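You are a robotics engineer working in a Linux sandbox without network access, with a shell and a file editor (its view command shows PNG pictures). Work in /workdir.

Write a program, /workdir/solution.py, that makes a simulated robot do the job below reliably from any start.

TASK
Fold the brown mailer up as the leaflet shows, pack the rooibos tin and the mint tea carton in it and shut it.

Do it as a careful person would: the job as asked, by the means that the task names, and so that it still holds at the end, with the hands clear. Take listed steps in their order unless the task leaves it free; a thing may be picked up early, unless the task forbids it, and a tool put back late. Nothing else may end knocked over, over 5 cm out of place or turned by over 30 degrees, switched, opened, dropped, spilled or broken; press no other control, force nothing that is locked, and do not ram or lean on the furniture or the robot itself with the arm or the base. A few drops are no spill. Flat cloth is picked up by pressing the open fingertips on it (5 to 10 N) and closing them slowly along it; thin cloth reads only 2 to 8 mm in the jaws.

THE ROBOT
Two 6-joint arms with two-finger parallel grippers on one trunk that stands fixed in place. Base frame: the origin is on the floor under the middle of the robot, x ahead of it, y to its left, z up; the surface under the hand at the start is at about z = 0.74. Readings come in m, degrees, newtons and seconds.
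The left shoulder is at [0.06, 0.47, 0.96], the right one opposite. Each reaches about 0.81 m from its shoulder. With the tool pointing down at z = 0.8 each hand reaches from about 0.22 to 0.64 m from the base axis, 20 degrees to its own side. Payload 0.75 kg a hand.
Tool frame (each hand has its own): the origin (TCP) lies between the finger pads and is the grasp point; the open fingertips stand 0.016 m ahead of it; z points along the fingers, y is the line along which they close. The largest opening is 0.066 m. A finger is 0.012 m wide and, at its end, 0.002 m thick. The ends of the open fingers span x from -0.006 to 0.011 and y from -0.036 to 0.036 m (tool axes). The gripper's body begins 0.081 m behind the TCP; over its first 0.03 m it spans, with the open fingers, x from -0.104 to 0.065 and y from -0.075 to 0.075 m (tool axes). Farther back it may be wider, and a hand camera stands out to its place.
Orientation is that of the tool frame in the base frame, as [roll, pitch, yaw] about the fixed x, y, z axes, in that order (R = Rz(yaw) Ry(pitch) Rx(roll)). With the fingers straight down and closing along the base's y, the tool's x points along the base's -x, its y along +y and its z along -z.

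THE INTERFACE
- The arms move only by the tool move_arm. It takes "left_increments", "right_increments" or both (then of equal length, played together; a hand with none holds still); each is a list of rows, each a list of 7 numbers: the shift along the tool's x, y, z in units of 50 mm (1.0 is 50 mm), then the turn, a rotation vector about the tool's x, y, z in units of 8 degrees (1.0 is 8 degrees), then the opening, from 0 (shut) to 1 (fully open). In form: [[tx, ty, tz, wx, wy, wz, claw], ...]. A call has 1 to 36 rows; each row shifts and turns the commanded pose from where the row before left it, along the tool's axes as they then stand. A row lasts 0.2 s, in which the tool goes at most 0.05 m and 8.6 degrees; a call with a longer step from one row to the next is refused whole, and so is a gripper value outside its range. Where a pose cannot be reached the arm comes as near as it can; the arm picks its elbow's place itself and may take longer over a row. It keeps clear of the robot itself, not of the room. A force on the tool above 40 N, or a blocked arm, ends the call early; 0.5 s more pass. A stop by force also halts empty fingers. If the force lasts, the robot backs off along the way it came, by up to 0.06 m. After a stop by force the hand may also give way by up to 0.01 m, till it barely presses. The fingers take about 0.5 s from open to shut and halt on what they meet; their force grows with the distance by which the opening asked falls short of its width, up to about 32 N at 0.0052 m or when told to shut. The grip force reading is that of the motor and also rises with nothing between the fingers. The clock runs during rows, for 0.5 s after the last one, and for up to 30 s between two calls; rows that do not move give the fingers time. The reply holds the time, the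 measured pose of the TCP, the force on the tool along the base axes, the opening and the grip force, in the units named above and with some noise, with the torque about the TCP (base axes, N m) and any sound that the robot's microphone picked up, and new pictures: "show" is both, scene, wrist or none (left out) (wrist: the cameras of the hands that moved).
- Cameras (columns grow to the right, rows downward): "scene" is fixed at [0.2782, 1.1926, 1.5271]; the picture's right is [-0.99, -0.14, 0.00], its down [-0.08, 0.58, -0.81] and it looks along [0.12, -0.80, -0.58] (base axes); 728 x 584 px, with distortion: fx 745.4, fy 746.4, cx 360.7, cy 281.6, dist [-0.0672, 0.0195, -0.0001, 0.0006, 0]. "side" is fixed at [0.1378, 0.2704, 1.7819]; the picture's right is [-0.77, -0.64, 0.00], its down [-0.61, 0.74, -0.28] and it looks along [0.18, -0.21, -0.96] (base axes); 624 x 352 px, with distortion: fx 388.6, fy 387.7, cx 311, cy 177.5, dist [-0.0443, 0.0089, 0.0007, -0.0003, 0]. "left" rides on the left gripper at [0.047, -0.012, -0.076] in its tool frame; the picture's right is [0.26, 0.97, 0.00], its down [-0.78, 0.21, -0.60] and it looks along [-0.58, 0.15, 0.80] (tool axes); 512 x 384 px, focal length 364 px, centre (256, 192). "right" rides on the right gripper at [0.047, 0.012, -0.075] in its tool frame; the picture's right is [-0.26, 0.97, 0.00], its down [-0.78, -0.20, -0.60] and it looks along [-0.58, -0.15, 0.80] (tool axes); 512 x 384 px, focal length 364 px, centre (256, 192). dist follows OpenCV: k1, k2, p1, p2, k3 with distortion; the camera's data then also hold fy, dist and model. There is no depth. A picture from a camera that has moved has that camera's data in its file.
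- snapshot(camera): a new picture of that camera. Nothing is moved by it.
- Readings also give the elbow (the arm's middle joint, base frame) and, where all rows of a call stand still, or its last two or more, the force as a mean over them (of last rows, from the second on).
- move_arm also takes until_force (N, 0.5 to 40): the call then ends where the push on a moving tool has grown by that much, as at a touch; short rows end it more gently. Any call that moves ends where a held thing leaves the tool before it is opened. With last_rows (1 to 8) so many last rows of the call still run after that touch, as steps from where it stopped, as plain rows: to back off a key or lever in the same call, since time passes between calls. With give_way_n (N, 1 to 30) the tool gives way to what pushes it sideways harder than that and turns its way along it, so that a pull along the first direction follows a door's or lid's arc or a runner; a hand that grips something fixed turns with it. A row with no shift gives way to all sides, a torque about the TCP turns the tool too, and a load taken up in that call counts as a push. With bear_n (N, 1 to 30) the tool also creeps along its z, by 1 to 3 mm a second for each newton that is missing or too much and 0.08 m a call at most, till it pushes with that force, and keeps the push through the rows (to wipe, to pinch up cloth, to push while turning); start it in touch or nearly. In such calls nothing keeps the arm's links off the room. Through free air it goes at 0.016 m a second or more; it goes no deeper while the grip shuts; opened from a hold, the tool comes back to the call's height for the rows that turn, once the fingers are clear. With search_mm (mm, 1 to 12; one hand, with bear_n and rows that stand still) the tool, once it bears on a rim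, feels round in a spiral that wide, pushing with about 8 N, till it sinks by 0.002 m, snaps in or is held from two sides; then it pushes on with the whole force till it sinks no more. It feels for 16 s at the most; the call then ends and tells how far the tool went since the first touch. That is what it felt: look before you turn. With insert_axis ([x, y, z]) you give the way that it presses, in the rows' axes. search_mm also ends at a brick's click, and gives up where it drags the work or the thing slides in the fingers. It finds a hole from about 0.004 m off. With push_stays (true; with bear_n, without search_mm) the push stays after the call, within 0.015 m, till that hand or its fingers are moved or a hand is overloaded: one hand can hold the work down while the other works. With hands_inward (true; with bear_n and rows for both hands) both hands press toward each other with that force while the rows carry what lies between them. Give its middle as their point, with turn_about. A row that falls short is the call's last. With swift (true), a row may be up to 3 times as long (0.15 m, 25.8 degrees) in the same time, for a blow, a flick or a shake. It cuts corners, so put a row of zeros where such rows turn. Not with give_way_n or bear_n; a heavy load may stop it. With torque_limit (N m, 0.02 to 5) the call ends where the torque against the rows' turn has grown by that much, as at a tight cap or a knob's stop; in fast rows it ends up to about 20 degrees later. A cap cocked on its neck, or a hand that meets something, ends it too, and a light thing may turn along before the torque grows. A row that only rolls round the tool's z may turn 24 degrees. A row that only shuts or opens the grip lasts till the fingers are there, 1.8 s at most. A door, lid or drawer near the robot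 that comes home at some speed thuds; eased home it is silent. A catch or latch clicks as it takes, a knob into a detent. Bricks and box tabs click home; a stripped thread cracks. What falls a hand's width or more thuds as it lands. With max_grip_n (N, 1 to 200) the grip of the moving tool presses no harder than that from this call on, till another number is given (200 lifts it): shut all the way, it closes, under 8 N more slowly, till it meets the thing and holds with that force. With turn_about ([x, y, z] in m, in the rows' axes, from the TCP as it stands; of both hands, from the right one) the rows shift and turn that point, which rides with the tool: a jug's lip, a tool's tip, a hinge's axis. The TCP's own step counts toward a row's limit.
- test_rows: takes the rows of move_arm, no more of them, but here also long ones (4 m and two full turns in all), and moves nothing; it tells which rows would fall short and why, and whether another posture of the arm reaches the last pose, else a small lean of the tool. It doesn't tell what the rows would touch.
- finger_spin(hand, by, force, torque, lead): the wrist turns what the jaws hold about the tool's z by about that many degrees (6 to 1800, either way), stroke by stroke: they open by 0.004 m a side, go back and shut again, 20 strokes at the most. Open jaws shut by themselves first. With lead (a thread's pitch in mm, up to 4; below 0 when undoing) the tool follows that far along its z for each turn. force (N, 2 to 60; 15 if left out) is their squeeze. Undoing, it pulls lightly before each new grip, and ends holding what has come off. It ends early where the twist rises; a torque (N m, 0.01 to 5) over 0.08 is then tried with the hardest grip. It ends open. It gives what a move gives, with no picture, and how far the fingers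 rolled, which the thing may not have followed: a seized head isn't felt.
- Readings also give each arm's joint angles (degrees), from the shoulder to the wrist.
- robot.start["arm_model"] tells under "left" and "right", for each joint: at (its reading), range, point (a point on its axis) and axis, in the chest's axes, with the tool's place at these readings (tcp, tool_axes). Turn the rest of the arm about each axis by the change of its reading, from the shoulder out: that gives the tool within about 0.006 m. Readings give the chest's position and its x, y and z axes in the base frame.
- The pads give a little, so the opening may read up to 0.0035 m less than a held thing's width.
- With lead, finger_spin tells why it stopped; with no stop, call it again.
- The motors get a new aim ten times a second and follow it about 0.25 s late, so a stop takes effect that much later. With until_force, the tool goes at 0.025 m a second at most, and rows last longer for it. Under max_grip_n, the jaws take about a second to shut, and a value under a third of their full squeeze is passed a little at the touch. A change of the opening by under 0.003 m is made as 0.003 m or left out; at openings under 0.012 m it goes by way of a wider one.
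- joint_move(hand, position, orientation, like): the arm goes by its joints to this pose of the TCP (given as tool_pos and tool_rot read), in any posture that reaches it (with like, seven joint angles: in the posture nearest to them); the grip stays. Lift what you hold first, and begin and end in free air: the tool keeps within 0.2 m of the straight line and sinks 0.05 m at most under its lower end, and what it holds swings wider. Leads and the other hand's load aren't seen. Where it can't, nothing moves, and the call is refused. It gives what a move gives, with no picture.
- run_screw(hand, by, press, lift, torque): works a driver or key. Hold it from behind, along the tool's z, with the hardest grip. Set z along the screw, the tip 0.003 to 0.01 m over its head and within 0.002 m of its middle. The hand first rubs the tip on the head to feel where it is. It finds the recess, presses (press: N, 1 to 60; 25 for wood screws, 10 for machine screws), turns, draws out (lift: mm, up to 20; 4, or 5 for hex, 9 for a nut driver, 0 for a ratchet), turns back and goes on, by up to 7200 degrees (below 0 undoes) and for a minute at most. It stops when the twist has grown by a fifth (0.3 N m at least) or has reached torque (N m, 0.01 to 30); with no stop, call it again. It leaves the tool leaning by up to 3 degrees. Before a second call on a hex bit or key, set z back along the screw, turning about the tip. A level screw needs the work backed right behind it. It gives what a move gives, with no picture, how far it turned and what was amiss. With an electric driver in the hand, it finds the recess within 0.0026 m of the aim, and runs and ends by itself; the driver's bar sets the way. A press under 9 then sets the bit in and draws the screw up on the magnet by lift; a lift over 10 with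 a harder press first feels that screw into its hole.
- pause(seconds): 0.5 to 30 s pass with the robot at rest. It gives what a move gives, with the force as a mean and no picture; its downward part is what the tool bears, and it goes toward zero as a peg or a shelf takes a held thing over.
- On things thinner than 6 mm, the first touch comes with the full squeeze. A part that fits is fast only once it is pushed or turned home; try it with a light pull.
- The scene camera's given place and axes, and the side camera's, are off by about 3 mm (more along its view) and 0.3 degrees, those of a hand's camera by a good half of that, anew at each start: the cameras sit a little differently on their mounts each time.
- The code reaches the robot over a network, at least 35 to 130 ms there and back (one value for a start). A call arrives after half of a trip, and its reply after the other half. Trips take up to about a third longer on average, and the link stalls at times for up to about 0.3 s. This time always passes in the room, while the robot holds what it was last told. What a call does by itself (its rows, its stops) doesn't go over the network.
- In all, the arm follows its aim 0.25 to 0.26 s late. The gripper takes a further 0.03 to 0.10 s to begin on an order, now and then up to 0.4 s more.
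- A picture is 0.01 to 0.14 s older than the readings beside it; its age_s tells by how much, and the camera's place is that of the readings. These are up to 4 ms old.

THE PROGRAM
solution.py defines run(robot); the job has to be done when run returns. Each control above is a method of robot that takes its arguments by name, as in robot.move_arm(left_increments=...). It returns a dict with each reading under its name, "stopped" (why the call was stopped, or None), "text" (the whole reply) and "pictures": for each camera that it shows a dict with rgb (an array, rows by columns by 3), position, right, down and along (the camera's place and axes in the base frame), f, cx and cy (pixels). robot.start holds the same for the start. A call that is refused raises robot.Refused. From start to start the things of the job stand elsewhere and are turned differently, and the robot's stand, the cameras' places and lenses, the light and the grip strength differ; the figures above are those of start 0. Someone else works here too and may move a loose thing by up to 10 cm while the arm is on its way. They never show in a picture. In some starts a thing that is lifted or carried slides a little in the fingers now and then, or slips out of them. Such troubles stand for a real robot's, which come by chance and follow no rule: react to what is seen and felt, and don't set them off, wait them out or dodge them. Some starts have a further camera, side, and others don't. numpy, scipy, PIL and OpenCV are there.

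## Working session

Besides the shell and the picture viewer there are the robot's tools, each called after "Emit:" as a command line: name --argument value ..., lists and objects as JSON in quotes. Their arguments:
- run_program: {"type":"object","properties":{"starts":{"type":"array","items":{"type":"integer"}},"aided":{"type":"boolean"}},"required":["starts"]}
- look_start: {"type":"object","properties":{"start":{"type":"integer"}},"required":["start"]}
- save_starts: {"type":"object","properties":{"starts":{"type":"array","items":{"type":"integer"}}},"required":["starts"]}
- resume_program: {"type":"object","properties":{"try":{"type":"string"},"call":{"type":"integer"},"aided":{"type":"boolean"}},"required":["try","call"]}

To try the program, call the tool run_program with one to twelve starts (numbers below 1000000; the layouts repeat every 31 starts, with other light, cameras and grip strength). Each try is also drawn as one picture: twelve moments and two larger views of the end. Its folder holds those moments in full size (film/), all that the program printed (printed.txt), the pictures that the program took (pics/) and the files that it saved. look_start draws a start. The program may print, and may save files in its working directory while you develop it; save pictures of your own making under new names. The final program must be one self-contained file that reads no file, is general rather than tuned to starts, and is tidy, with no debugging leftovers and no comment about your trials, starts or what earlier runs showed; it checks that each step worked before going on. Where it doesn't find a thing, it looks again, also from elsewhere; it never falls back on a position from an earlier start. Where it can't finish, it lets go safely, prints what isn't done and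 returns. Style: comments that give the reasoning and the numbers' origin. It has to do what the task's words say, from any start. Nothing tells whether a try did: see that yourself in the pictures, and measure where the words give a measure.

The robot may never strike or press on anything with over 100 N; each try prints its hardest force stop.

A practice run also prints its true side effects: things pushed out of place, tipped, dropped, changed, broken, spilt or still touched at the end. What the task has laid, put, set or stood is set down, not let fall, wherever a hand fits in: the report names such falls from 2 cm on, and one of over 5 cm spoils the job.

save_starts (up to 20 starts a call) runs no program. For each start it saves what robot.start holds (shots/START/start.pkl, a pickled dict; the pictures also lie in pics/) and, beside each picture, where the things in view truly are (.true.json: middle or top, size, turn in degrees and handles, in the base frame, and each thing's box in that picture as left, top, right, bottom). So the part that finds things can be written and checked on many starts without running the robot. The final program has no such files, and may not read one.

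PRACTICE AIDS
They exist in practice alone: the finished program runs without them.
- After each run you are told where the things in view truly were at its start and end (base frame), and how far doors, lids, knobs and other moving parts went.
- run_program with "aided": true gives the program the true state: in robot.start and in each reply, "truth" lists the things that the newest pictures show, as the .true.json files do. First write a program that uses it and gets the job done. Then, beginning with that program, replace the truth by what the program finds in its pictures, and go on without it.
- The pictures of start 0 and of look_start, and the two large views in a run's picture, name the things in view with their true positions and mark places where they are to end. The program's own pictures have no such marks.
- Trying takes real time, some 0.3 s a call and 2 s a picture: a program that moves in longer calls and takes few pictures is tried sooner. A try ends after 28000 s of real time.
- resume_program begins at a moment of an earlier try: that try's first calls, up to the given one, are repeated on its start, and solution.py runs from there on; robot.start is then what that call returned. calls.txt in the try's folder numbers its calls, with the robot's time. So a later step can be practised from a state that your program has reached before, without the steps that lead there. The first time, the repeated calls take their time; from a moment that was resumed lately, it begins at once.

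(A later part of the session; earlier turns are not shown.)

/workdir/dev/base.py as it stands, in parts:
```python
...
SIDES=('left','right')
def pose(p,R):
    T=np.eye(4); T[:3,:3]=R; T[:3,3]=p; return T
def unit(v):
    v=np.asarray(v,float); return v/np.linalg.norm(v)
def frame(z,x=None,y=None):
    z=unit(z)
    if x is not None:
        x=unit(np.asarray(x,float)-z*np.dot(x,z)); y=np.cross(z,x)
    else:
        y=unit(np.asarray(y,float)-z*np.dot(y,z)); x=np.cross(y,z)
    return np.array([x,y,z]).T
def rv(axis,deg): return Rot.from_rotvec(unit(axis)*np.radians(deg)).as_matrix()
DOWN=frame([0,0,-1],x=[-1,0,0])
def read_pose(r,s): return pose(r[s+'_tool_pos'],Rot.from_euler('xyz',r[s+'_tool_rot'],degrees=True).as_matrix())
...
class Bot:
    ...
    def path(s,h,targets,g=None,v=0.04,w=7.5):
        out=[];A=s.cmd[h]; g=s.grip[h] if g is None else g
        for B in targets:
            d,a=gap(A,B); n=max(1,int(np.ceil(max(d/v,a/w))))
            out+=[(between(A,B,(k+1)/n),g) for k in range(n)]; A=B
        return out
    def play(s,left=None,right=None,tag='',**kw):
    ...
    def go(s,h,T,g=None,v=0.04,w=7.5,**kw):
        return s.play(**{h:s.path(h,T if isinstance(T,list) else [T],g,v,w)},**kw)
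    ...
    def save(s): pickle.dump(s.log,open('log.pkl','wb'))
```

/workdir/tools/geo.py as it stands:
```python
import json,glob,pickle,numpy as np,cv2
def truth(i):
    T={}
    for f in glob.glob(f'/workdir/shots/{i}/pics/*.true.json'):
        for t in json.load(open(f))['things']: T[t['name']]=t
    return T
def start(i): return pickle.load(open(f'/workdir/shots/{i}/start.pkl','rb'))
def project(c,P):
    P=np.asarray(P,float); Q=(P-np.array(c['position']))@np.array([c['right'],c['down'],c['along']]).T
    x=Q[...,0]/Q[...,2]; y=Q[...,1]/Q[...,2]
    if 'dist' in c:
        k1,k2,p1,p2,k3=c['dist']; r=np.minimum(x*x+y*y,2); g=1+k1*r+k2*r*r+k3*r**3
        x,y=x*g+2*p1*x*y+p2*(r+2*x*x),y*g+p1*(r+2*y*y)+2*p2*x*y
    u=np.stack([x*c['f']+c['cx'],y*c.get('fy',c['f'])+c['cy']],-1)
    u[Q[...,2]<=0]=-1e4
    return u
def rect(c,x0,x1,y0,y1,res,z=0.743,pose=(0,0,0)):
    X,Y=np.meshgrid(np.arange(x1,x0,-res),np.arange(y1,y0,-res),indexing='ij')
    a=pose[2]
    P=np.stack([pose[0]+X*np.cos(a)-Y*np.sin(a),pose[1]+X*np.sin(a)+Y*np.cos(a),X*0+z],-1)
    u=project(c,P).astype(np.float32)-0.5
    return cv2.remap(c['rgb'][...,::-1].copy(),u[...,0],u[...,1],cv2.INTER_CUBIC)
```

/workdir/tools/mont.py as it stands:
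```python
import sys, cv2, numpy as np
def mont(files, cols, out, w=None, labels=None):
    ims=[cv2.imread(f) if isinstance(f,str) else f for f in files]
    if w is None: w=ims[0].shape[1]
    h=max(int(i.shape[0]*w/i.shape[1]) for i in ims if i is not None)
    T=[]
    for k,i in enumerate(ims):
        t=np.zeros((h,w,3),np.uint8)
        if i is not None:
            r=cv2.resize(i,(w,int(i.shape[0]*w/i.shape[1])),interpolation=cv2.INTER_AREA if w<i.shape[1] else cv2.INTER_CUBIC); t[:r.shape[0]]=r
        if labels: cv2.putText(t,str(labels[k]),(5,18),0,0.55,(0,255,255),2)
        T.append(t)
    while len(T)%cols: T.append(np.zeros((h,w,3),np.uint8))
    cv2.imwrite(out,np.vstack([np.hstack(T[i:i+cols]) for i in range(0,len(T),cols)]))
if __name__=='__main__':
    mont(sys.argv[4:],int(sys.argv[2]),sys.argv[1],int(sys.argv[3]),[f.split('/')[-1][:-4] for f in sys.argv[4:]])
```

View /workdir/tmp/m.png

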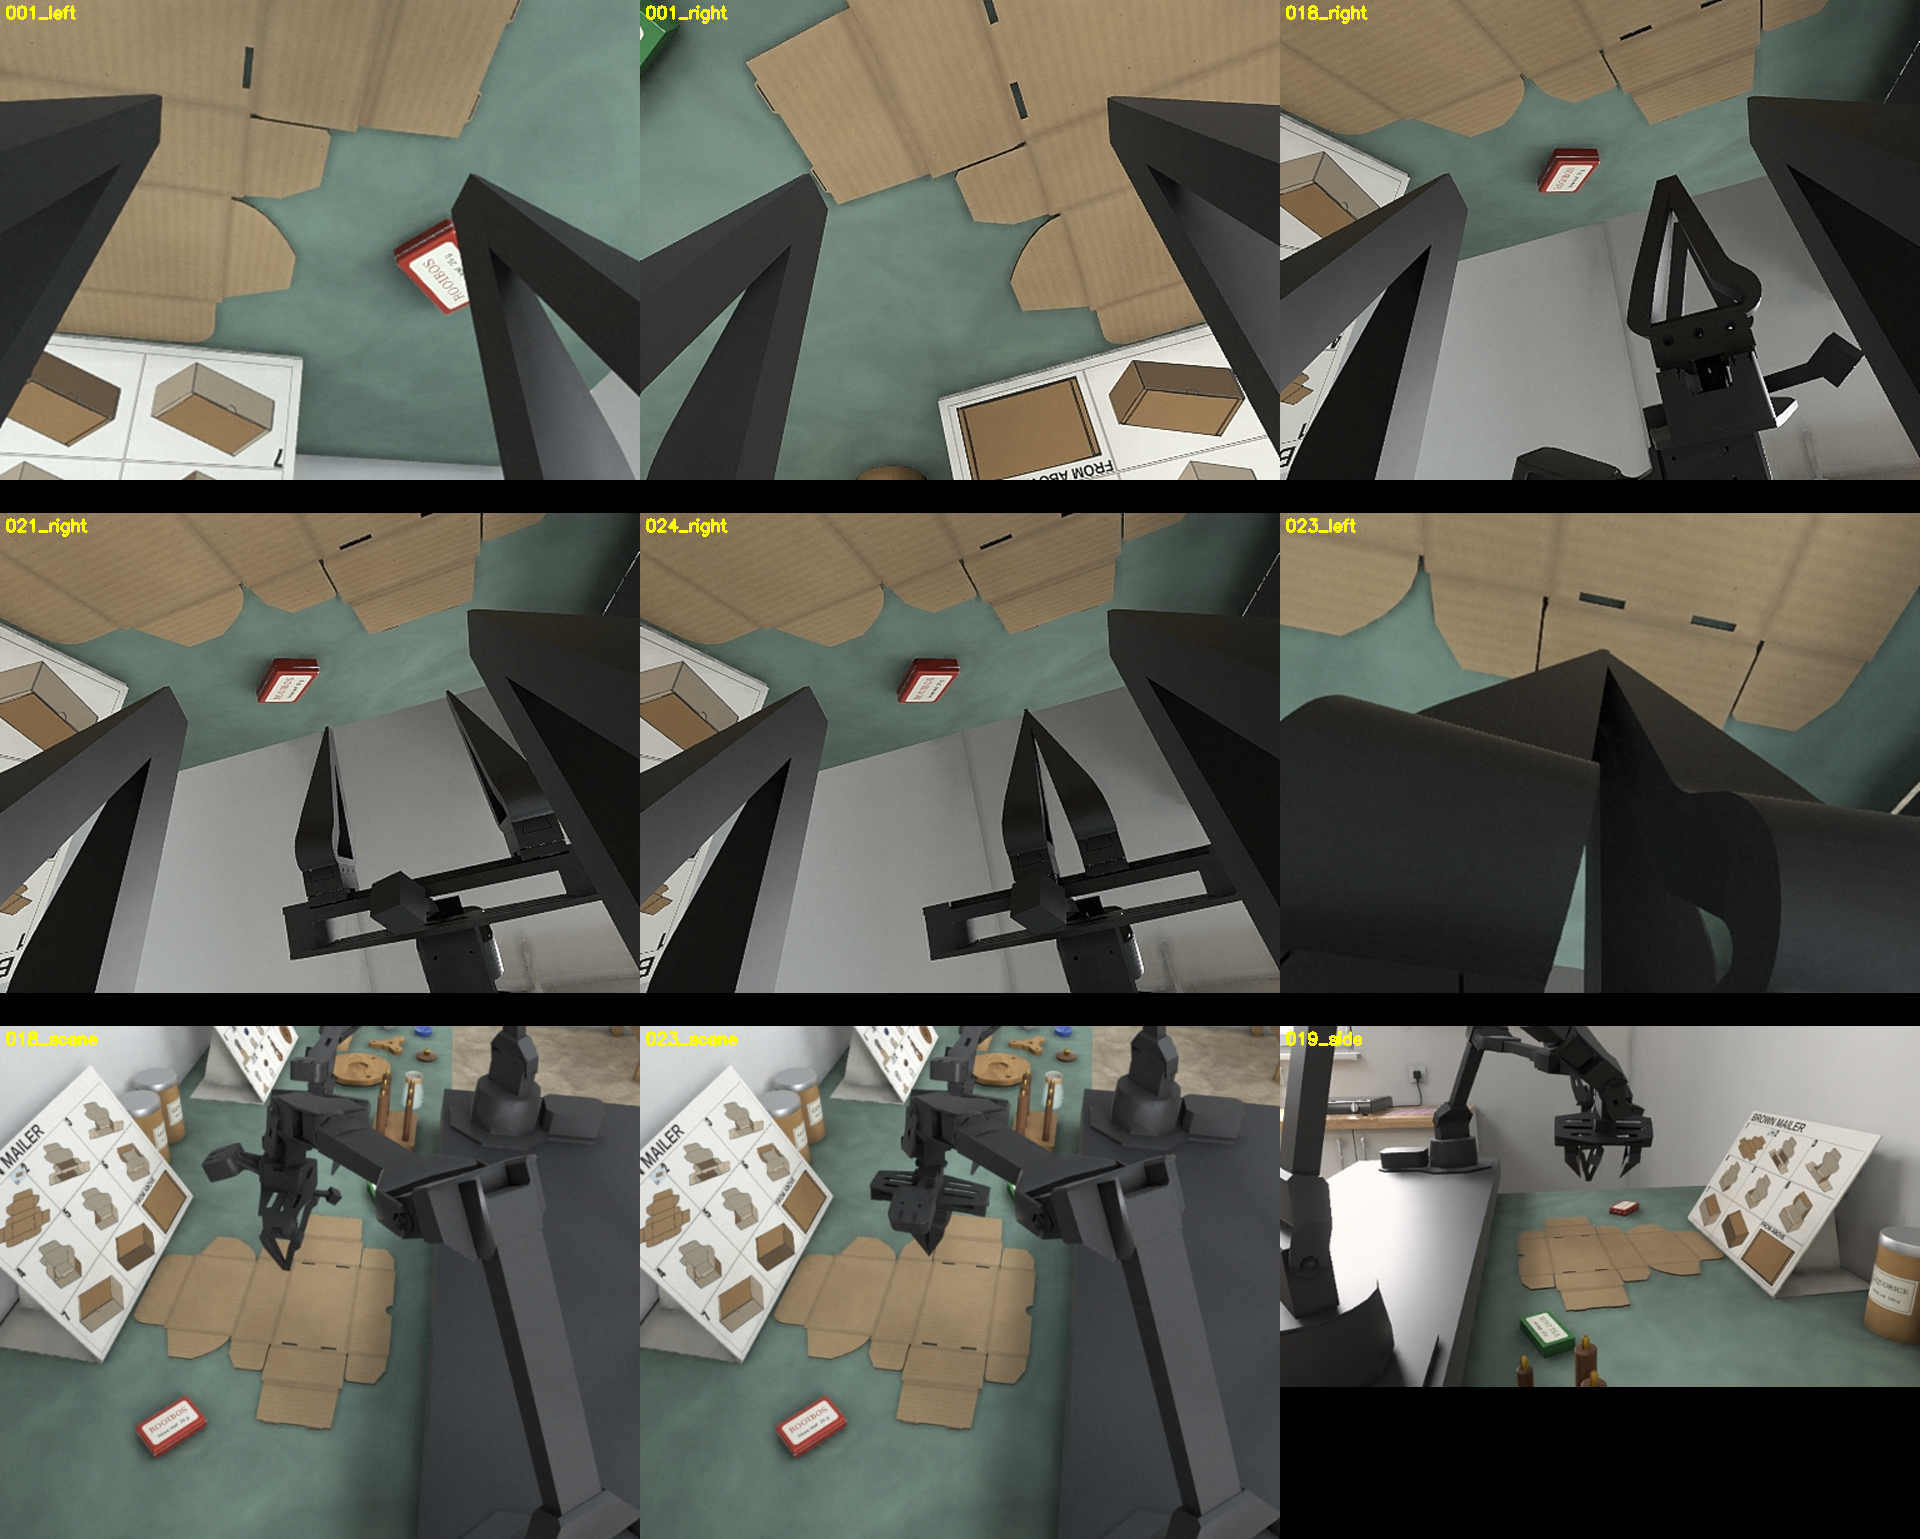

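```bash
cd /workdir; cat > tmp/t.py <<'E'
import sys; sys.path.insert(0,'/workdir/tools')
from geo import *; from mont import mont
# average of rectified fixed-camera pictures, aligned with ECC
acc=[]
def brown(im):
    f=im.astype(np.float32)+4; return np.log(f[...,2]/f[...,1])
ref=None
for i in [15,4,10,20,23,21,13,28,18,27,17,30,26,24,6,8,1,14]:
    d=start(i); m=truth(i)['brown mailer']
    c=d['pictures']['scene']
    im=rect(c,-0.14,0.31,-0.26,0.26,0.0004,0.7425,(*m['centre'][:2],np.radians(m['yaw']+90)))
    acc.append(im)
mont(acc[:6],3,'tmp/m.png',600)
L=pickle.load(open('runs/003_start23/log.pkl','rb'))
m=truth(23)['brown mailer']; P=(*m['centre'][:2],np.radians(m['yaw']+90))
ims=[]
for l in L:
    for k,c in l['r']['pictures'].items():
        if k in('left','right'):
            im=rect(c,-0.14,0.31,-0.26,0.26,0.0008,0.7425,P)
            f=lambda x,y:(int((0.26-y)/.0008),int((0.31-x)/.0008))
            cv2.rectangle(im,f(-.0565,-.0983),f(.0565,.0983),(255,0,0),1)
            cv2.rectangle(im,f(.1195,-.087),f(.229,.087),(255,0,0),1)
            ims.append(im)
mont([ims[k] for k in (0,1,2,3)]+[cv2.resize(acc[0],None,fx=.5,fy=.5),cv2.resize(acc[4],None,fx=.5,fy=.5)],3,'tmp/m.png',650)
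E
python3 tmp/t.py
```

```text
(no output)
```

View /workdir/tmp/m.png

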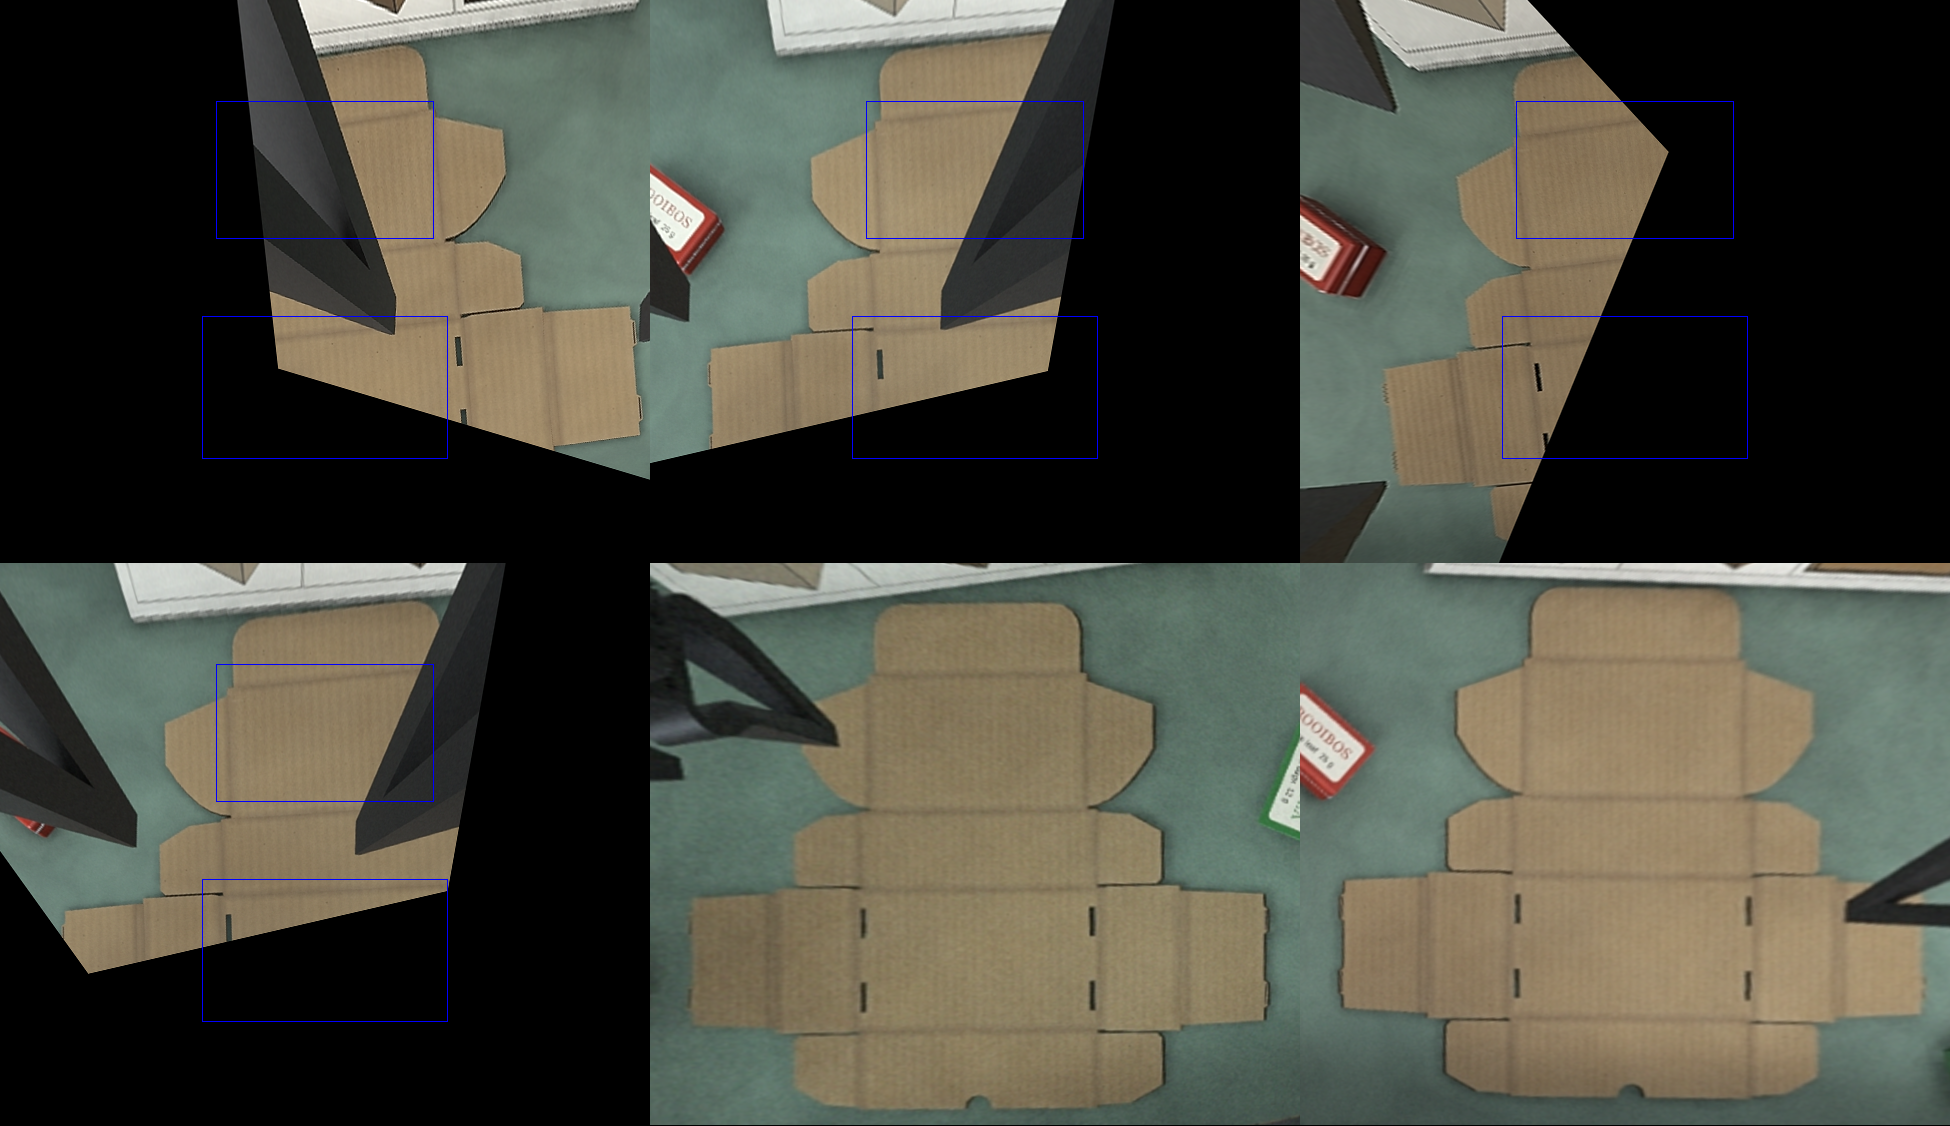

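```bash
cd /workdir; cat >> dev/base.py <<'E'
def short(n): return ''.join(w[0] for w in n.replace('brown mailer ','').split())
def angles(r):
    T={t['name']:t for t in r.get('truth',[])}
    m=T.get('brown mailer')
    return (f"box {m['centre']} {m['yaw']} tilt {m['tilt']} " if m else '')+' '.join(f"{short(k)}={t['now']:.0f}" for k,t in sorted(T.items()) if 'now' in t and abs(t['now'])>0.6)
def box_truth(r):
    m=[t for t in r['truth'] if t['name']=='brown mailer'][0]
    return pose([*m['centre'][:2],0.74],rv([0,0,1],m['yaw']+90))
def at(p,R,tip): return pose(np.asarray(p,float)-R@np.asarray(tip,float),R)
E
cat > dev/e2.py <<'E'
def run(robot):
    b=Bot(robot)
    try:
        B=box_truth(robot.start)
        TIP=[0.0025,0,0.016]; LOW=[0.0025,-0.034,0.016]
        R=frame([0,np.cos(np.radians(35)),-np.sin(np.radians(35))],x=[-1,0,0])
        b.play(left=b.path('left',[B@at([0,0.05,0.05],DOWN,TIP)],g=0),right=b.path('right',[B@at([0,-0.25,0.04],R,LOW)]),show='both')
        b.play(left=b.path('left',[B@at([0,0.05,-0.015],DOWN,TIP)],v=0.01),right=b.path('right',[B@at([0,-0.25,-0.012],R,LOW)],v=0.01),show='both')
        print(angles(b.r))
        for y in (-0.24,-0.23,-0.22,-0.21,-0.20):
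            b.go('right',B@at([0,y,-0.012],R,LOW),v=0.005,show='both'); print(angles(b.r))
    finally: b.save(); print('.\n'*400)
E
cat dev/base.py dev/e2.py > solution.py
```

```text
(no output)
```

Emit:
run_program --starts '[5]' --aided true

```text
start 5: the program ran to its end; ended at 12 s after 7 calls; force stops 6, the hardest at 57 N; side effects: none; picture: runs/004_start5/film.png
truly, at the start (base frame, m): brown mailer middle [0.319, -0.059, 0.741], turned -86.0 degrees; rooibos tin middle [0.387, 0.291, 0.749], turned 49.0 degrees; brown mailer inside top [0.323, -0.059, 0.743], turned -86.0 degrees; mint tea carton middle [0.462, -0.34, 0.749], turned 59.0 degrees; brown mailer right back ear middle [0.413, -0.173, 0.741], turned to 0.0 degrees (shut 90.0, open 0.0); brown mailer right outer wall middle [0.327, -0.189, 0.741], turned to -0.0 degrees (shut 90.0, open 0.0); brown mailer right wall top middle [0.33, -0.224, 0.741], turned to 0.0 degrees (shut 90.0, open 0.0); brown mailer left wall top middle [0.307, 0.105, 0.741], turned to 0.0 degrees (shut 90.0, open 0.0); brown mailer left outer wall middle [0.31, 0.07, 0.741], turned to -0.0 degrees (shut 90.0, open 0.0); brown mailer left back ear middle [0.397, 0.066, 0.741], turned to 0.0 degrees (shut 90.0, open 0.0); brown mailer left inner wall middle [0.305, 0.139, 0.741], turned to 0.0 degrees (shut 90.0, open 0.0); brown mailer right inner wall middle [0.332, -0.258, 0.741], turned to 0.0 degrees (shut 90.0, open 0.0); brown mailer right lid wing middle [0.501, -0.157, 0.741], turned to 0.0 degrees (shut 90.0, open 0.0); brown mailer right front ear middle [0.24, -0.185, 0.741], turned to -0.0 degrees (shut 90.0, open 0.0); brown mailer back wall middle [0.407, -0.053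, 0.741], turned to -0.0 degrees (shut 90.0, open 0.0); brown mailer left front ear middle [0.224, 0.054, 0.741], turned to -0.0 degrees (shut 90.0, open 0.0)
truly, at the end (base frame, m): brown mailer middle [0.318, -0.059, 0.741], turned -86.0 degrees; rooibos tin middle [0.387, 0.291, 0.749], turned 49.0 degrees; brown mailer inside top [0.322, -0.058, 0.743], turned -86.0 degrees; mint tea carton middle [0.462, -0.34, 0.749], turned 59.0 degrees; brown mailer right inner wall middle [0.332, -0.257, 0.742], turned to -0.0 degrees (shut 90.0, open 0.0); brown mailer left outer wall middle [0.31, 0.071, 0.742], turned to 0.0 degrees (shut 90.0, open 0.0); brown mailer right wall top middle [0.33, -0.223, 0.742], turned to -0.0 degrees (shut 90.0, open 0.0); brown mailer back wall middle [0.406, -0.053, 0.741], turned to 0.0 degrees (shut 90.0, open 0.0); brown mailer left back ear middle [0.397, 0.067, 0.742], turned to 0.0 degrees (shut 90.0, open 0.0); brown mailer front wall middle [0.231, -0.065, 0.742], turned to 0.0 degrees (shut 90.0, open 0.0); brown mailer right outer wall middle [0.327, -0.188, 0.742], turned to 0.0 degrees (shut 90.0, open 0.0); brown mailer left wall top middle [0.307, 0.106, 0.742], turned to -0.0 degrees (shut 90.0, open 0.0); brown mailer left front ear middle [0.224, 0.055, 0.742], turned to 0.0 degrees (shut 90.0, open 0.0); brown mailer left inner wall middle [0.305, 0.14, 0.742], turned to -0.0 degrees (shut 90.0, open 0.0); brown mailer right front ear middle [0.24, -0.184, 0.742], turned to 0.0 degrees (shut 90.0, open 0.0); brown mailer right back ear middle [0.413, -0.173, 0.742], turned to 0.0 degrees (shut 90.0, open 0.0)
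truly, parts that move: brown mailer right back ear turns from 90 (shut) to 0 (open) degrees: 0 at the start, 0 to 0 on the way, 0 at the end; brown mailer right outer wall turns from 90 (shut) to 0 (open) degrees: -0 at the start, -0 to -0 on the way, 0 at the end; brown mailer right wall top turns from 90 (shut) to 0 (open) degrees: 0 at the start, 0 to 0 on the way, -0 at the end; brown mailer left wall top turns from 90 (shut) to 0 (open) degrees: 0 at the start, 0 to 0 on the way, -0 at the end; brown mailer left outer wall turns from 90 (shut) to 0 (open) degrees: -0 at the start, -0 to -0 on the way, 0 at the end; brown mailer left back ear turns from 90 (shut) to 0 (open) degrees: 0 at the start, 0 to 0 on the way, 0 at the end; brown mailer left inner wall turns from 90 (shut) to 0 (open) degrees: 0 at the start, 0 to 0 on the way, -0 at the end; brown mailer right inner wall turns from 90 (shut) to 0 (open) degrees: 0 at the start, 0 to 0 on the way, -0 at the end
ool passed its limit at 44 N (the readings are from after the stop); the commanded pose is now the measured one
box [0.318, -0.059, 0.741] -86.0 tilt 0 
#3  r t=6.1 pos [ 338.1 -299.5  783.8] err [ 0.3 -7.6 18.8] [ 1.5  1.  -0.8] F [-0.5, -0.4, 4.5] w 0.0647 stopped in row 5 (right hand): the force on the tool passed its limit at 57 N (the readings are from after the stop); the commanded pose is now the measured one
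box [0.318, -0.059, 0.741] -86.0 tilt 0 
#4  r t=7.7 pos [ 338.3 -299.4  783.8] err [  1.2 -17.5  18.8] [ 1.4  1.2 -1. ] F [-0.2, 0.6, 3.3] w 0.065 stopped in row 5 (right hand): the force on the tool passed its limit at 52 N (the readings are from after the stop); the commanded pose is now the measured one
box [0.318, -0.059, 0.741] -86.0 tilt 0 
#5  r t=9.1 pos [ 338.6 -298.9  784.1] err [  2.2 -27.   19.1] [ 1.3  1.7 -1.4] F [-0.3, 1.4, 3.7] w 0.065 stopped in row 4 (right hand): the force on the tool passed its limit at 54 N (the readings are from after the stop); the commanded pose is now the measured one
box [0.318, -0.059, 0.741] -86.0 tilt 0 
#6  r t=10.7 pos [ 339.2 -298.9  784.1] err [  3.5 -37.   19.1] [ 1.2  1.9 -2. ] F [0.0, 1.1, 1.8] w 0.065 stopped in row 5 (right hand): the force on the tool passed its limit at 54 N (the readings are from after the stop); the commanded pose is now the measured one
box [0.318, -0.059, 0.741] -86.0 tilt 0 
#7  r t=12.2 pos [ 341.4 -296.5  784.2] err [  6.4 -44.5  19.2] [ 1.1  1.8 -2.7] F [-0.8, 2.1, 2.0] w 0.0655 stopped in row 5 (right hand): the force on the tool passed its limit at 56 N (the readings are from after the stop); the commanded pose is now the measured one
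box [0.318, -0.059, 0.741] -86.0 tilt 0 
.
.
.
.
.
.
.
.
.
.
.
.
.
.
.
.
.
.
.
.
.
.
.
.
.
.
.
.
.
.
.
.
.
.
.
.
.
.
.
.
.
.
.
.
.
.
.
.
.
.
.
.
.
.
.
.
.
.
.
.
.
.
.
.
.
.
.
.
.
.
.
.
.
.
.
.
.
.
.
.
.
.
.
.
.
.
.
.
.
.
.
.
.
.
.
.
.
.
.
.
.
.
.
.
.
.
.
.
.
.
.
.
.
.
.
.
.
.
.
.
.
.
.
.
.
.
.
.
.
.
.
.
.
.
.
.
.
.
.
.
.
.
.
.
.
.
.
.
.
.
.
.
.
.
.
.
.
.
.
.
.
.
.
.
.
.
.
.
.
.
.
.
.
.
.
.
.
.
.
.
.
.
.
.
.
.
.
.
.
.
.
.
.
.
.
.
.
.
.
.
.
.
.
.
.
.
.
.
.
.
.
.
.
.
.
.
.
.
.
.
.
.
.
.
.
.
.
.
.
.
.
.
.
.
.
.
.
.
.
.
.
.
.
.
.
.
.
.
.
.
.
.
.
.
.
.
.
.
.
.
.
.
.
.
.
.
.
.
.
.
.
.
.
.
.
.
.
.
.
.
.
.
.
.
.
.
.
.
.
.
.
.
.
.
.
.
.
.
.
.
.
.
.
.
.
.
.
.
.
.
.
.
.
.
.
.
.
.
.
.
.
.
.
.
.
.
.
.
.
.
.
.
.
.
.
.
.
.
.
.
.
.
.
.
.
.
.
.
.
.
.
.
.
.
.
.
.
.
.
.
.
.
.
.
.
.
.
.
.
.
.
.
.
.
.
.
.
.
.
.
.
.
.
.
.
.
.
.
.
.
.
.
.
.
.
.
.
.
.
.
```

```bash
cd /workdir; R=runs/004_start5; head -6 $R/printed.txt | cut -c1-250; python3 -c "
import pickle
L=pickle.load(open('$R/log.pkl','rb'))
for l in L[:3]: print(l['r']['right_joint angles'],l['r']['right_moment'],l['r']['left_joint angles'])
"; python3 tools/mont.py tmp/m.png 3 600 $R/pics/001_scene.png $R/pics/001_right.png $R/pics/002_right.png
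```

```text
#1  l t=2.2 pos [318.9  -9.6 810.6] err [ 0.9 -0.7  4.6] [-0.2 -0.3 -0. ] F [-7.6, 14.7, 1.0] w 0.0 
#1  r t=2.2 pos [ 342.4 -298.9  824.8] err [3.9 2.9 7.8] [-0.  -1.2  0.2] F [1.7, 0.8, 3.2] w 0.066 
#2  l t=4.5 pos [319.8 -11.7 758.8] err [ 1.8 -2.8 17.8] [-0.2 -0.3 -0. ] F [0.4, -1.2, -3.4] w 0.0 stopped in row 7 (right hand): the force on the tool passed its limit at 44 N (the readings are from after the stop); the commanded pose is now the me
#2  r t=4.5 pos [ 338.  -299.7  783.7] err [-0.5  2.1 18.7] [ 1.7  0.8 -0.6] F [1.3, -1.1, 4.6] w 0.0645 stopped in row 7 (right hand): the force on the tool passed its limit at 44 N (the readings are from after the stop); the commanded pose is now t
box [0.318, -0.059, 0.741] -86.0 tilt 0 
#3  r t=6.1 pos [ 338.1 -299.5  783.8] err [ 0.3 -7.6 18.8] [ 1.5  1.  -0.8] F [-0.5, -0.4, 4.5] w 0.0647 stopped in row 5 (right hand): the force on the tool passed its limit at 57 N (the readings are from after the stop); the commanded pose is now 
[1.6, 22.7, 0.0, 133.4, 72.5, 59.0, -63.3] [-0.24, -0.09, -0.04] [61.7, 48.1, 0.0, 62.5, -0.2, 69.0, 65.7]
[0.7, 32.1, 0.0, 132.5, 77.1, 58.9, -71.1] [-0.3, 0.08, -0.04] [61.7, 53.6, 0.0, 62.5, -0.2, 63.6, 65.7]
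[0.8, 31.9, 0.0, 132.6, 77.3, 58.7, -70.9] [-0.35, -0.01, 0.02] [61.7, 53.6, 0.0, 62.5, -0.2, 63.7, 65.7]
```

View /workdir/tmp/m.png

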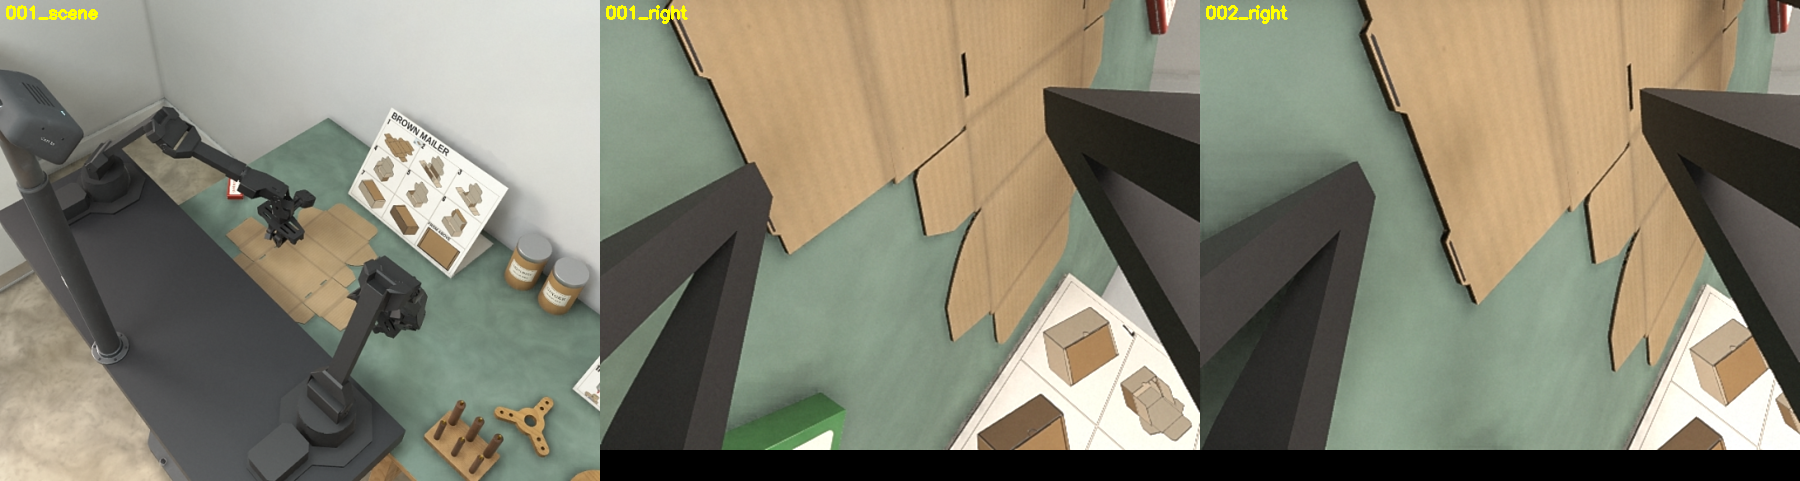

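```bash
cd /workdir; cat > dev/kin.py <<'E'
class Chain:
    J=[0,1,3,4,5,6]
    def __init__(s,m,chest=(0,0,0.96)):
        s.at=np.radians(np.array(m['at'])[s.J]); s.lim=np.radians(np.array(m['range'])[s.J])
        s.pt=np.array(m['point'])[s.J]+chest; s.ax=np.array([unit(m['axis'][j]) for j in s.J])
        U,_,V=np.linalg.svd(np.array(m['tool_axes']).T)
        s.T0=pose(np.array(m['tcp'])+chest,U@V)
        s.K=np.array([[[0,-a[2],a[1]],[a[2],0,-a[0]],[-a[1],a[0],0]] for a in s.ax]); s.K2=s.K@s.K
    def fk(s,q,full=False):
        T=np.eye(4); P=[];A=[]
        for i in range(6):
            P.append(T[:3,:3]@s.pt[i]+T[:3,3]); A.append(T[:3,:3]@s.ax[i])
            d=q[i]-s.at[i]; R=np.eye(3)+np.sin(d)*s.K[i]+(1-np.cos(d))*s.K2[i]
            T=T@pose(s.pt[i]-R@s.pt[i],R)
        T=T@s.T0
        if not full: return T
        P=np.array(P);A=np.array(A)
        return T,np.vstack([np.cross(A,T[:3,3]-P).T,A.T]),P
    def ik(s,T,q,n=30):
        q=np.array(q,float)
        for _ in range(n):
            C,J,_=s.fk(q,True)
            e=np.r_[T[:3,3]-C[:3,3],cv2.Rodrigues(T[:3,:3]@C[:3,:3].T)[0].ravel()]
            if np.abs(e).max()<1e-6: break
            d=J.T@np.linalg.solve(J@J.T+1e-6*np.eye(6),e)
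            q+=d*min(1,0.4/np.abs(d).max())
        return q
def read_q(r,h): return np.radians(np.array(r[h+'_joint angles'])[Chain.J])
E
cat > tmp/t.py <<'E'
exec(open('dev/base.py').read()); exec(open('dev/kin.py').read())
for st,run in ((23,'runs/003_start23'),(5,'runs/004_start5')):
    d=pickle.load(open(f'shots/{st}/start.pkl','rb')); L=pickle.load(open(run+'/log.pkl','rb'))
    for h in SIDES:
        c=Chain(d['arm_model'][h]); X=[];Y=[]
        for l in L:
            r=l['r']
            if 'clock' not in r or r['stopped']: continue
            q=read_q(r,h); M=read_pose(r,h); qm=c.ik(M,q); qc=c.ik(l['cmd'][h],q); T,J,_=c.fk(qm,True)
            tau=J.T@np.r_[r[h+'_contact_force'],r[h+'_moment']]
            if h=='left' or len(X)<1 or 15<len(X)<17 : print(h[0],np.degrees(qm-q).round(2),np.degrees(qc-qm).round(2),tau.round(2))
            X.append(qc-qm);Y.append(tau)
        X=np.array(X);Y=np.array(Y)
        if len(X)>5: print([np.polyfit(X[:,j],-Y[:,j],1).round(2) for j in range(6)])
print(c.pt,c.T0)
E
python3 tmp/t.py
```

```text
l [-0.01  0.05  0.03  0.03  0.    0.06] [ 0.06  0.97  0.18  0.11 -0.31 -0.07] [-0.49 -1.51 -1.41 -0.15 -0.13  0.01]
l [-0.01 -0.05  0.01  0.03 -0.08  0.06] [ 0.05  0.98  0.09  0.11 -0.23 -0.08] [ 0.12 -1.59 -1.83  0.11 -0.37 -0.02]
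l [-0.    0.02 -0.1  -0.04  0.04 -0.01] [ 0.05  0.91  0.2   0.18 -0.35 -0.  ] [-0.38 -1.48 -1.23 -0.1   0.   -0.01]
l [-0.02  0.02 -0.06  0.05  0.06 -0.05] [ 0.06  0.73 -0.16  0.1   0.14 -0.07] [-0.67 -0.33  1.84 -0.23  1.29 -0.02]
l [ 0.04  0.01 -0.05  0.04  0.06  0.01] [ 0.01  0.57 -0.51  0.1   0.15 -0.12] [ 0.29  1.36  3.69  0.2   1.84 -0.01]
l [ 0.04 -0.01  0.02  0.02 -0.03 -0.08] [-0.    0.75 -0.14  0.12 -0.27 -0.04] [-0.35 -0.45  0.57 -0.06  0.84  0.01]
l [-0.02 -0.02  0.07 -0.02 -0.05 -0.04] [-0.03  0.85  0.14  0.16 -0.36 -0.08] [-0.45 -1.36 -0.57 -0.15  0.45 -0.04]
l [-0.05  0.01 -0.04  0.02  0.01 -0.07] [-0.31  0.85 -0.28  0.12 -0.23 -0.35] [ 0.19 -0.42  1.8   0.18  1.59  0.05]
l [-0.03 -0.01 -0.06  0.02  0.05 -0.05] [-0.24  0.71 -0.38  0.12  0.02 -0.27] [-0.23  0.98  3.74  0.    2.12  0.04]
l [-0.01  0.02 -0.01  0.02 -0.03  0.07] [ 0.05  0.34  0.19  0.12 -0.19 -0.09] [-0.   -0.82 -0.34  0.1   0.24  0.  ]
l [ 0.01  0.01 -0.02 -0.03  0.01  0.1 ] [ 0.13  0.01  0.43  0.17 -0.31 -0.02] [-0.31 -0.81 -2.14 -0.1  -0.97  0.02]
l [-0.02 -0.02  0.01  0.01 -0.01 -0.03] [-0.08 -0.39  0.47  0.13 -0.23 -0.12] [-0.21 -0.96 -2.79 -0.05 -1.35 -0.  ]
l [-0.02  0.03 -0.07  0.    0.02 -0.03] [-0.32 -0.87  0.51  0.14 -0.3  -0.36] [ 0.53 -0.61 -3.05  0.34 -1.74  0.05]
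l [-0.01  0.01 -0.02  0.    0.09 -0.03] [-0.08 -0.42 -0.2   0.14 -0.04 -0.12] [-0.06  1.14  1.13  0.06  0.24  0.05]
l [ 0.02 -0.03 -0.01 -0.05 -0.    0.02] [ 0.13  0.05 -0.48  0.19  0.19 -0.03] [-0.35  1.34  3.02 -0.1   1.36 -0.01]
l [ 0.    0.04 -0.02  0.02 -0.04 -0.03] [-0.18  0.33  0.06  0.12 -0.05 -0.3 ] [-0.18  1.21  4.01 -0.01  2.68  0.05]
l [-0.02 -0.07  0.05  0.03 -0.12 -0.05] [-0.06  0.32  0.03  0.1  -0.14  0.22] [0.03 1.67 4.52 0.12 2.92 0.  ]
l [-0.03 -0.03  0.06  0.03 -0.07 -0.06] [-0.05  0.28  0.12  0.1  -0.19  0.13] [0.13 0.14 1.98 0.04 1.74 0.01]
l [-0.04 -0.02  0.03  0.03 -0.06 -0.07] [-0.04  0.26  0.14  0.1  -0.2   0.14] [-0.05  0.38  2.18 -0.05  1.81  0.02]
[array([68.43,  0.18]), array([34.  , -0.11]), array([346.66,  -0.92]), array([70.63, -0.16]), array([-234.05,   -1.39]), array([ 5.25, -0.  ])]
r [ 0.02  0.01  0.01 -0.06  0.    0.02] [ 0.02  0.6   0.51  0.2  -0.71  0.16] [-0.37 -1.3  -1.16 -0.25 -0.02 -0.06]
r [-0.01 -0.02  0.01 -0.   -0.06  0.06] [-0.08  0.37  0.02  0.07 -0.28 -0.22] [-0.32 -0.38  0.61 -0.3   0.59 -0.06]
[array([164.42,   0.24]), array([94.72,  0.27]), array([207.13,  -0.8 ]), array([21.76,  0.1 ]), array([-101.29,   -1.19]), array([-0.08,  0.04])]
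l [-0.    0.05 -0.06  0.04  0.13  0.01] [-0.02  0.41  0.15  0.2  -0.25 -0.09] [-0.1   1.67  4.51 -0.13  3.04 -0.06]
r [-0.04 -0.06  0.01  0.02  0.02  0.06] [-0.58  1.45  0.31  0.02  0.01 -0.69] [-0.1  -1.23 -1.13  0.45  0.11 -0.04]
[[ 0.06   -0.47    0.9119]
 [ 0.06   -0.47    0.96  ]
 [ 0.1536 -0.3858  1.2387]
 [ 0.3014 -0.2527  1.2171]
 [ 0.3753 -0.1862  1.2064]
 [ 0.3744 -0.1871  1.1016]] [[-1.     -0.0022 -0.0084  0.3736]
 [-0.0021  1.     -0.0085 -0.1879]
 [ 0.0084 -0.0084 -0.9999  1.0066]
 [ 0.      0.      0.      1.    ]]
```

```bash
cd /workdir; cat >> dev/base.py <<'E'
import sys, traceback
def run(robot):
    old=sys.stdout; sys.stdout=open('out.txt','w')
    b=Bot(robot)
    try: job(b)
    except Exception: traceback.print_exc(file=sys.stdout); traceback.print_exc(file=old)
    finally: b.save(); sys.stdout.close(); sys.stdout=old
E
cat > dev/e3.py <<'E'
def job(b):
    rng=np.random.default_rng(0)
    def mirror(T):
        M=np.diag([1,-1,1.]); return pose(M@T[:3,3],M@T[:3,:3]@M)
    P=[pose([0.33,0.12,0.85],DOWN),pose([0.45,0.1,0.83],rv([0,0,1],-60)@DOWN),pose([0.36,0.2,0.84],rv([1,0,0],-50)@DOWN),pose([0.33,0.15,0.88],rv([0,1,0],25)@rv([0,0,1],-40)@DOWN)]
    for T0 in P:
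        for k in range(12):
            s=[0.003,0.01,0.02][k%3]
            T=pose(T0[:3,3]+rng.normal(size=3)*s,Rot.from_rotvec(rng.normal(size=3)*s*4).as_matrix()@T0[:3,:3])
            v=[0.04,0.01][k%2]
            b.play(left=b.path('left',[T],v=v if k else 0.04,g=0),right=b.path('right',[mirror(T)],v=v if k else 0.04,g=0),tag='free')
    for T0 in (pose([0.40,0.2,0.78],DOWN),):
        b.play(left=b.path('left',[T0]),right=b.path('right',[mirror(T0)]),tag='free')
        for h in SIDES:
            for k in range(30):
                T=b.cmd[h].copy(); T[2,3]-=0.002 if k>4 else 0.004
                b.go(h,T,tag='press')
                if b.r[h+'_contact_force'][2]>20 or b.r['stopped']: break
            for d in ([0.003,0,0],[0.003,0,0],[-0.006,0,0],[0,0.003,0],[0,0.003,0],[0,-0.006,0]):
                T=b.cmd[h].copy(); T[:3,3]+=d; b.go(h,T,tag='side')
E
cat dev/base.py dev/e3.py > solution.py
```

```text
(no output)
```

Emit:
run_program --starts '[23]'

```text
start 23: the program ran to its end; ended at 97 s after 87 calls; force stops 0; side effects: mailer right inner is still touched; mailer left inner is still touched; picture: runs/005_start23/film.png
truly, at the start (base frame, m): brown mailer middle [0.354, 0.008, 0.741], turned -88.0 degrees; rooibos tin middle [0.506, 0.273, 0.749], turned -129.0 degrees; brown mailer inside top [0.358, 0.008, 0.743], turned -88.0 degrees; mint tea carton middle [0.276, -0.292, 0.749], turned -69.0 degrees; brown mailer left outer wall middle [0.351, 0.138, 0.741], turned to -0.0 degrees (shut 90.0, open 0.0); brown mailer left wall top middle [0.35, 0.173, 0.741], turned to 0.0 degrees (shut 90.0, open 0.0); brown mailer left inner wall middle [0.349, 0.207, 0.741], turned to 0.0 degrees (shut 90.0, open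 0.0); brown mailer left front ear middle [0.265, 0.126, 0.741], turned to -0.0 degrees (shut 90.0, open 0.0); brown mailer right wall top middle [0.359, -0.156, 0.741], turned to 0.0 degrees (shut 90.0, open 0.0); brown mailer right front ear middle [0.271, -0.114, 0.741], turned to -0.0 degrees (shut 90.0, open 0.0); brown mailer right outer wall middle [0.358, -0.122, 0.741], turned to -0.0 degrees (shut 90.0, open 0.0); brown mailer right inner wall middle [0.36, -0.191, 0.741], turned to 0.0 degrees (shut 90.0, open 0.0); brown mailer left back ear middle [0.438, 0.131, 0.741], turned to 0.0 degrees (shut 90.0, open 0.0); brown mailer right back ear middle [0.444, -0.109, 0.741], turned to 0.0 degrees (shut 90.0, open 0.0); brown mailer front wall middle [0.267, 0.006, 0.741], turned to 0.0 degrees (shut 90.0, open 0.0); brown mailer back wall middle [0.443, 0.011, 0.741], turned to -0.0 degrees (shut 90.0, open 0.0)
truly, at the end (base frame, m): brown mailer middle [0.359, 0.006, 0.742], turned -88.0 degrees; rooibos tin middle [0.506, 0.273, 0.749], turned -129.0 degrees; brown mailer inside top [0.363, 0.006, 0.743], turned -88.0 degrees; mint tea carton middle [0.276, -0.292, 0.749], turned -69.0 degrees; brown mailer right inner wall middle [0.365, -0.193, 0.741], turned to 0.4 degrees (shut 90.0, open 0.0); brown mailer right wall top middle [0.364, -0.159, 0.741], turned to -0.3 degrees (shut 90.0, open 0.0); brown mailer left inner wall middle [0.354, 0.205, 0.741], turned to 0.7 degrees (shut 90.0, open 0.0); brown mailer left wall top middle [0.355, 0.171, 0.741], turned to -0.7 degrees (shut 90.0, open 0.0); brown mailer left back ear middle [0.443, 0.128, 0.742], turned to 0.0 degrees (shut 90.0, open 0.0); brown mailer right outer wall middle [0.363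, -0.124, 0.742], turned to -0.1 degrees (shut 90.0, open 0.0); brown mailer left outer wall middle [0.356, 0.136, 0.742], turned to -0.0 degrees (shut 90.0, open 0.0); brown mailer right back ear middle [0.449, -0.112, 0.742], turned to 0.0 degrees (shut 90.0, open 0.0); brown mailer left lid wing middle [0.531, 0.121, 0.742], turned to 0.0 degrees (shut 90.0, open 0.0); brown mailer right front ear middle [0.276, -0.117, 0.742], turned to -0.0 degrees (shut 90.0, open 0.0); brown mailer left front ear middle [0.269, 0.123, 0.742], turned to -0.0 degrees (shut 90.0, open 0.0); brown mailer right lid wing middle [0.537, -0.099, 0.742], turned to 0.0 degrees (shut 90.0, open 0.0)
truly, parts that move: brown mailer left outer wall turns from 90 (shut) to 0 (open) degrees: -0 at the start, -0.1 to -0 on the way, -0 at the end; brown mailer left wall top turns from 90 (shut) to 0 (open) degrees: 0 at the start, -0.7 to 0 on the way, -0.7 at the end; brown mailer left inner wall turns from 90 (shut) to 0 (open) degrees: 0 at the start, 0 to 0.8 on the way, 0.7 at the end; brown mailer left front ear turns from 90 (shut) to 0 (open) degrees: -0 at the start, -0 to -0 on the way, -0 at the end; brown mailer right wall top turns from 90 (shut) to 0 (open) degrees: 0 at the start, -0.3 to 0 on the way, -0.3 at the end; brown mailer right front ear turns from 90 (shut) to 0 (open) degrees: -0 at the start, -0 to -0 on the way, -0 at the end; brown mailer right outer wall turns from 90 (shut) to 0 (open) degrees: -0 at the start, -0.1 to -0 on the way, -0.1 at the end; brown mailer right inner wall turns from 90 (shut) to 0 (open) degrees: 0 at the start, 0 to 0.4 on the way, 0.4 at the end
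```

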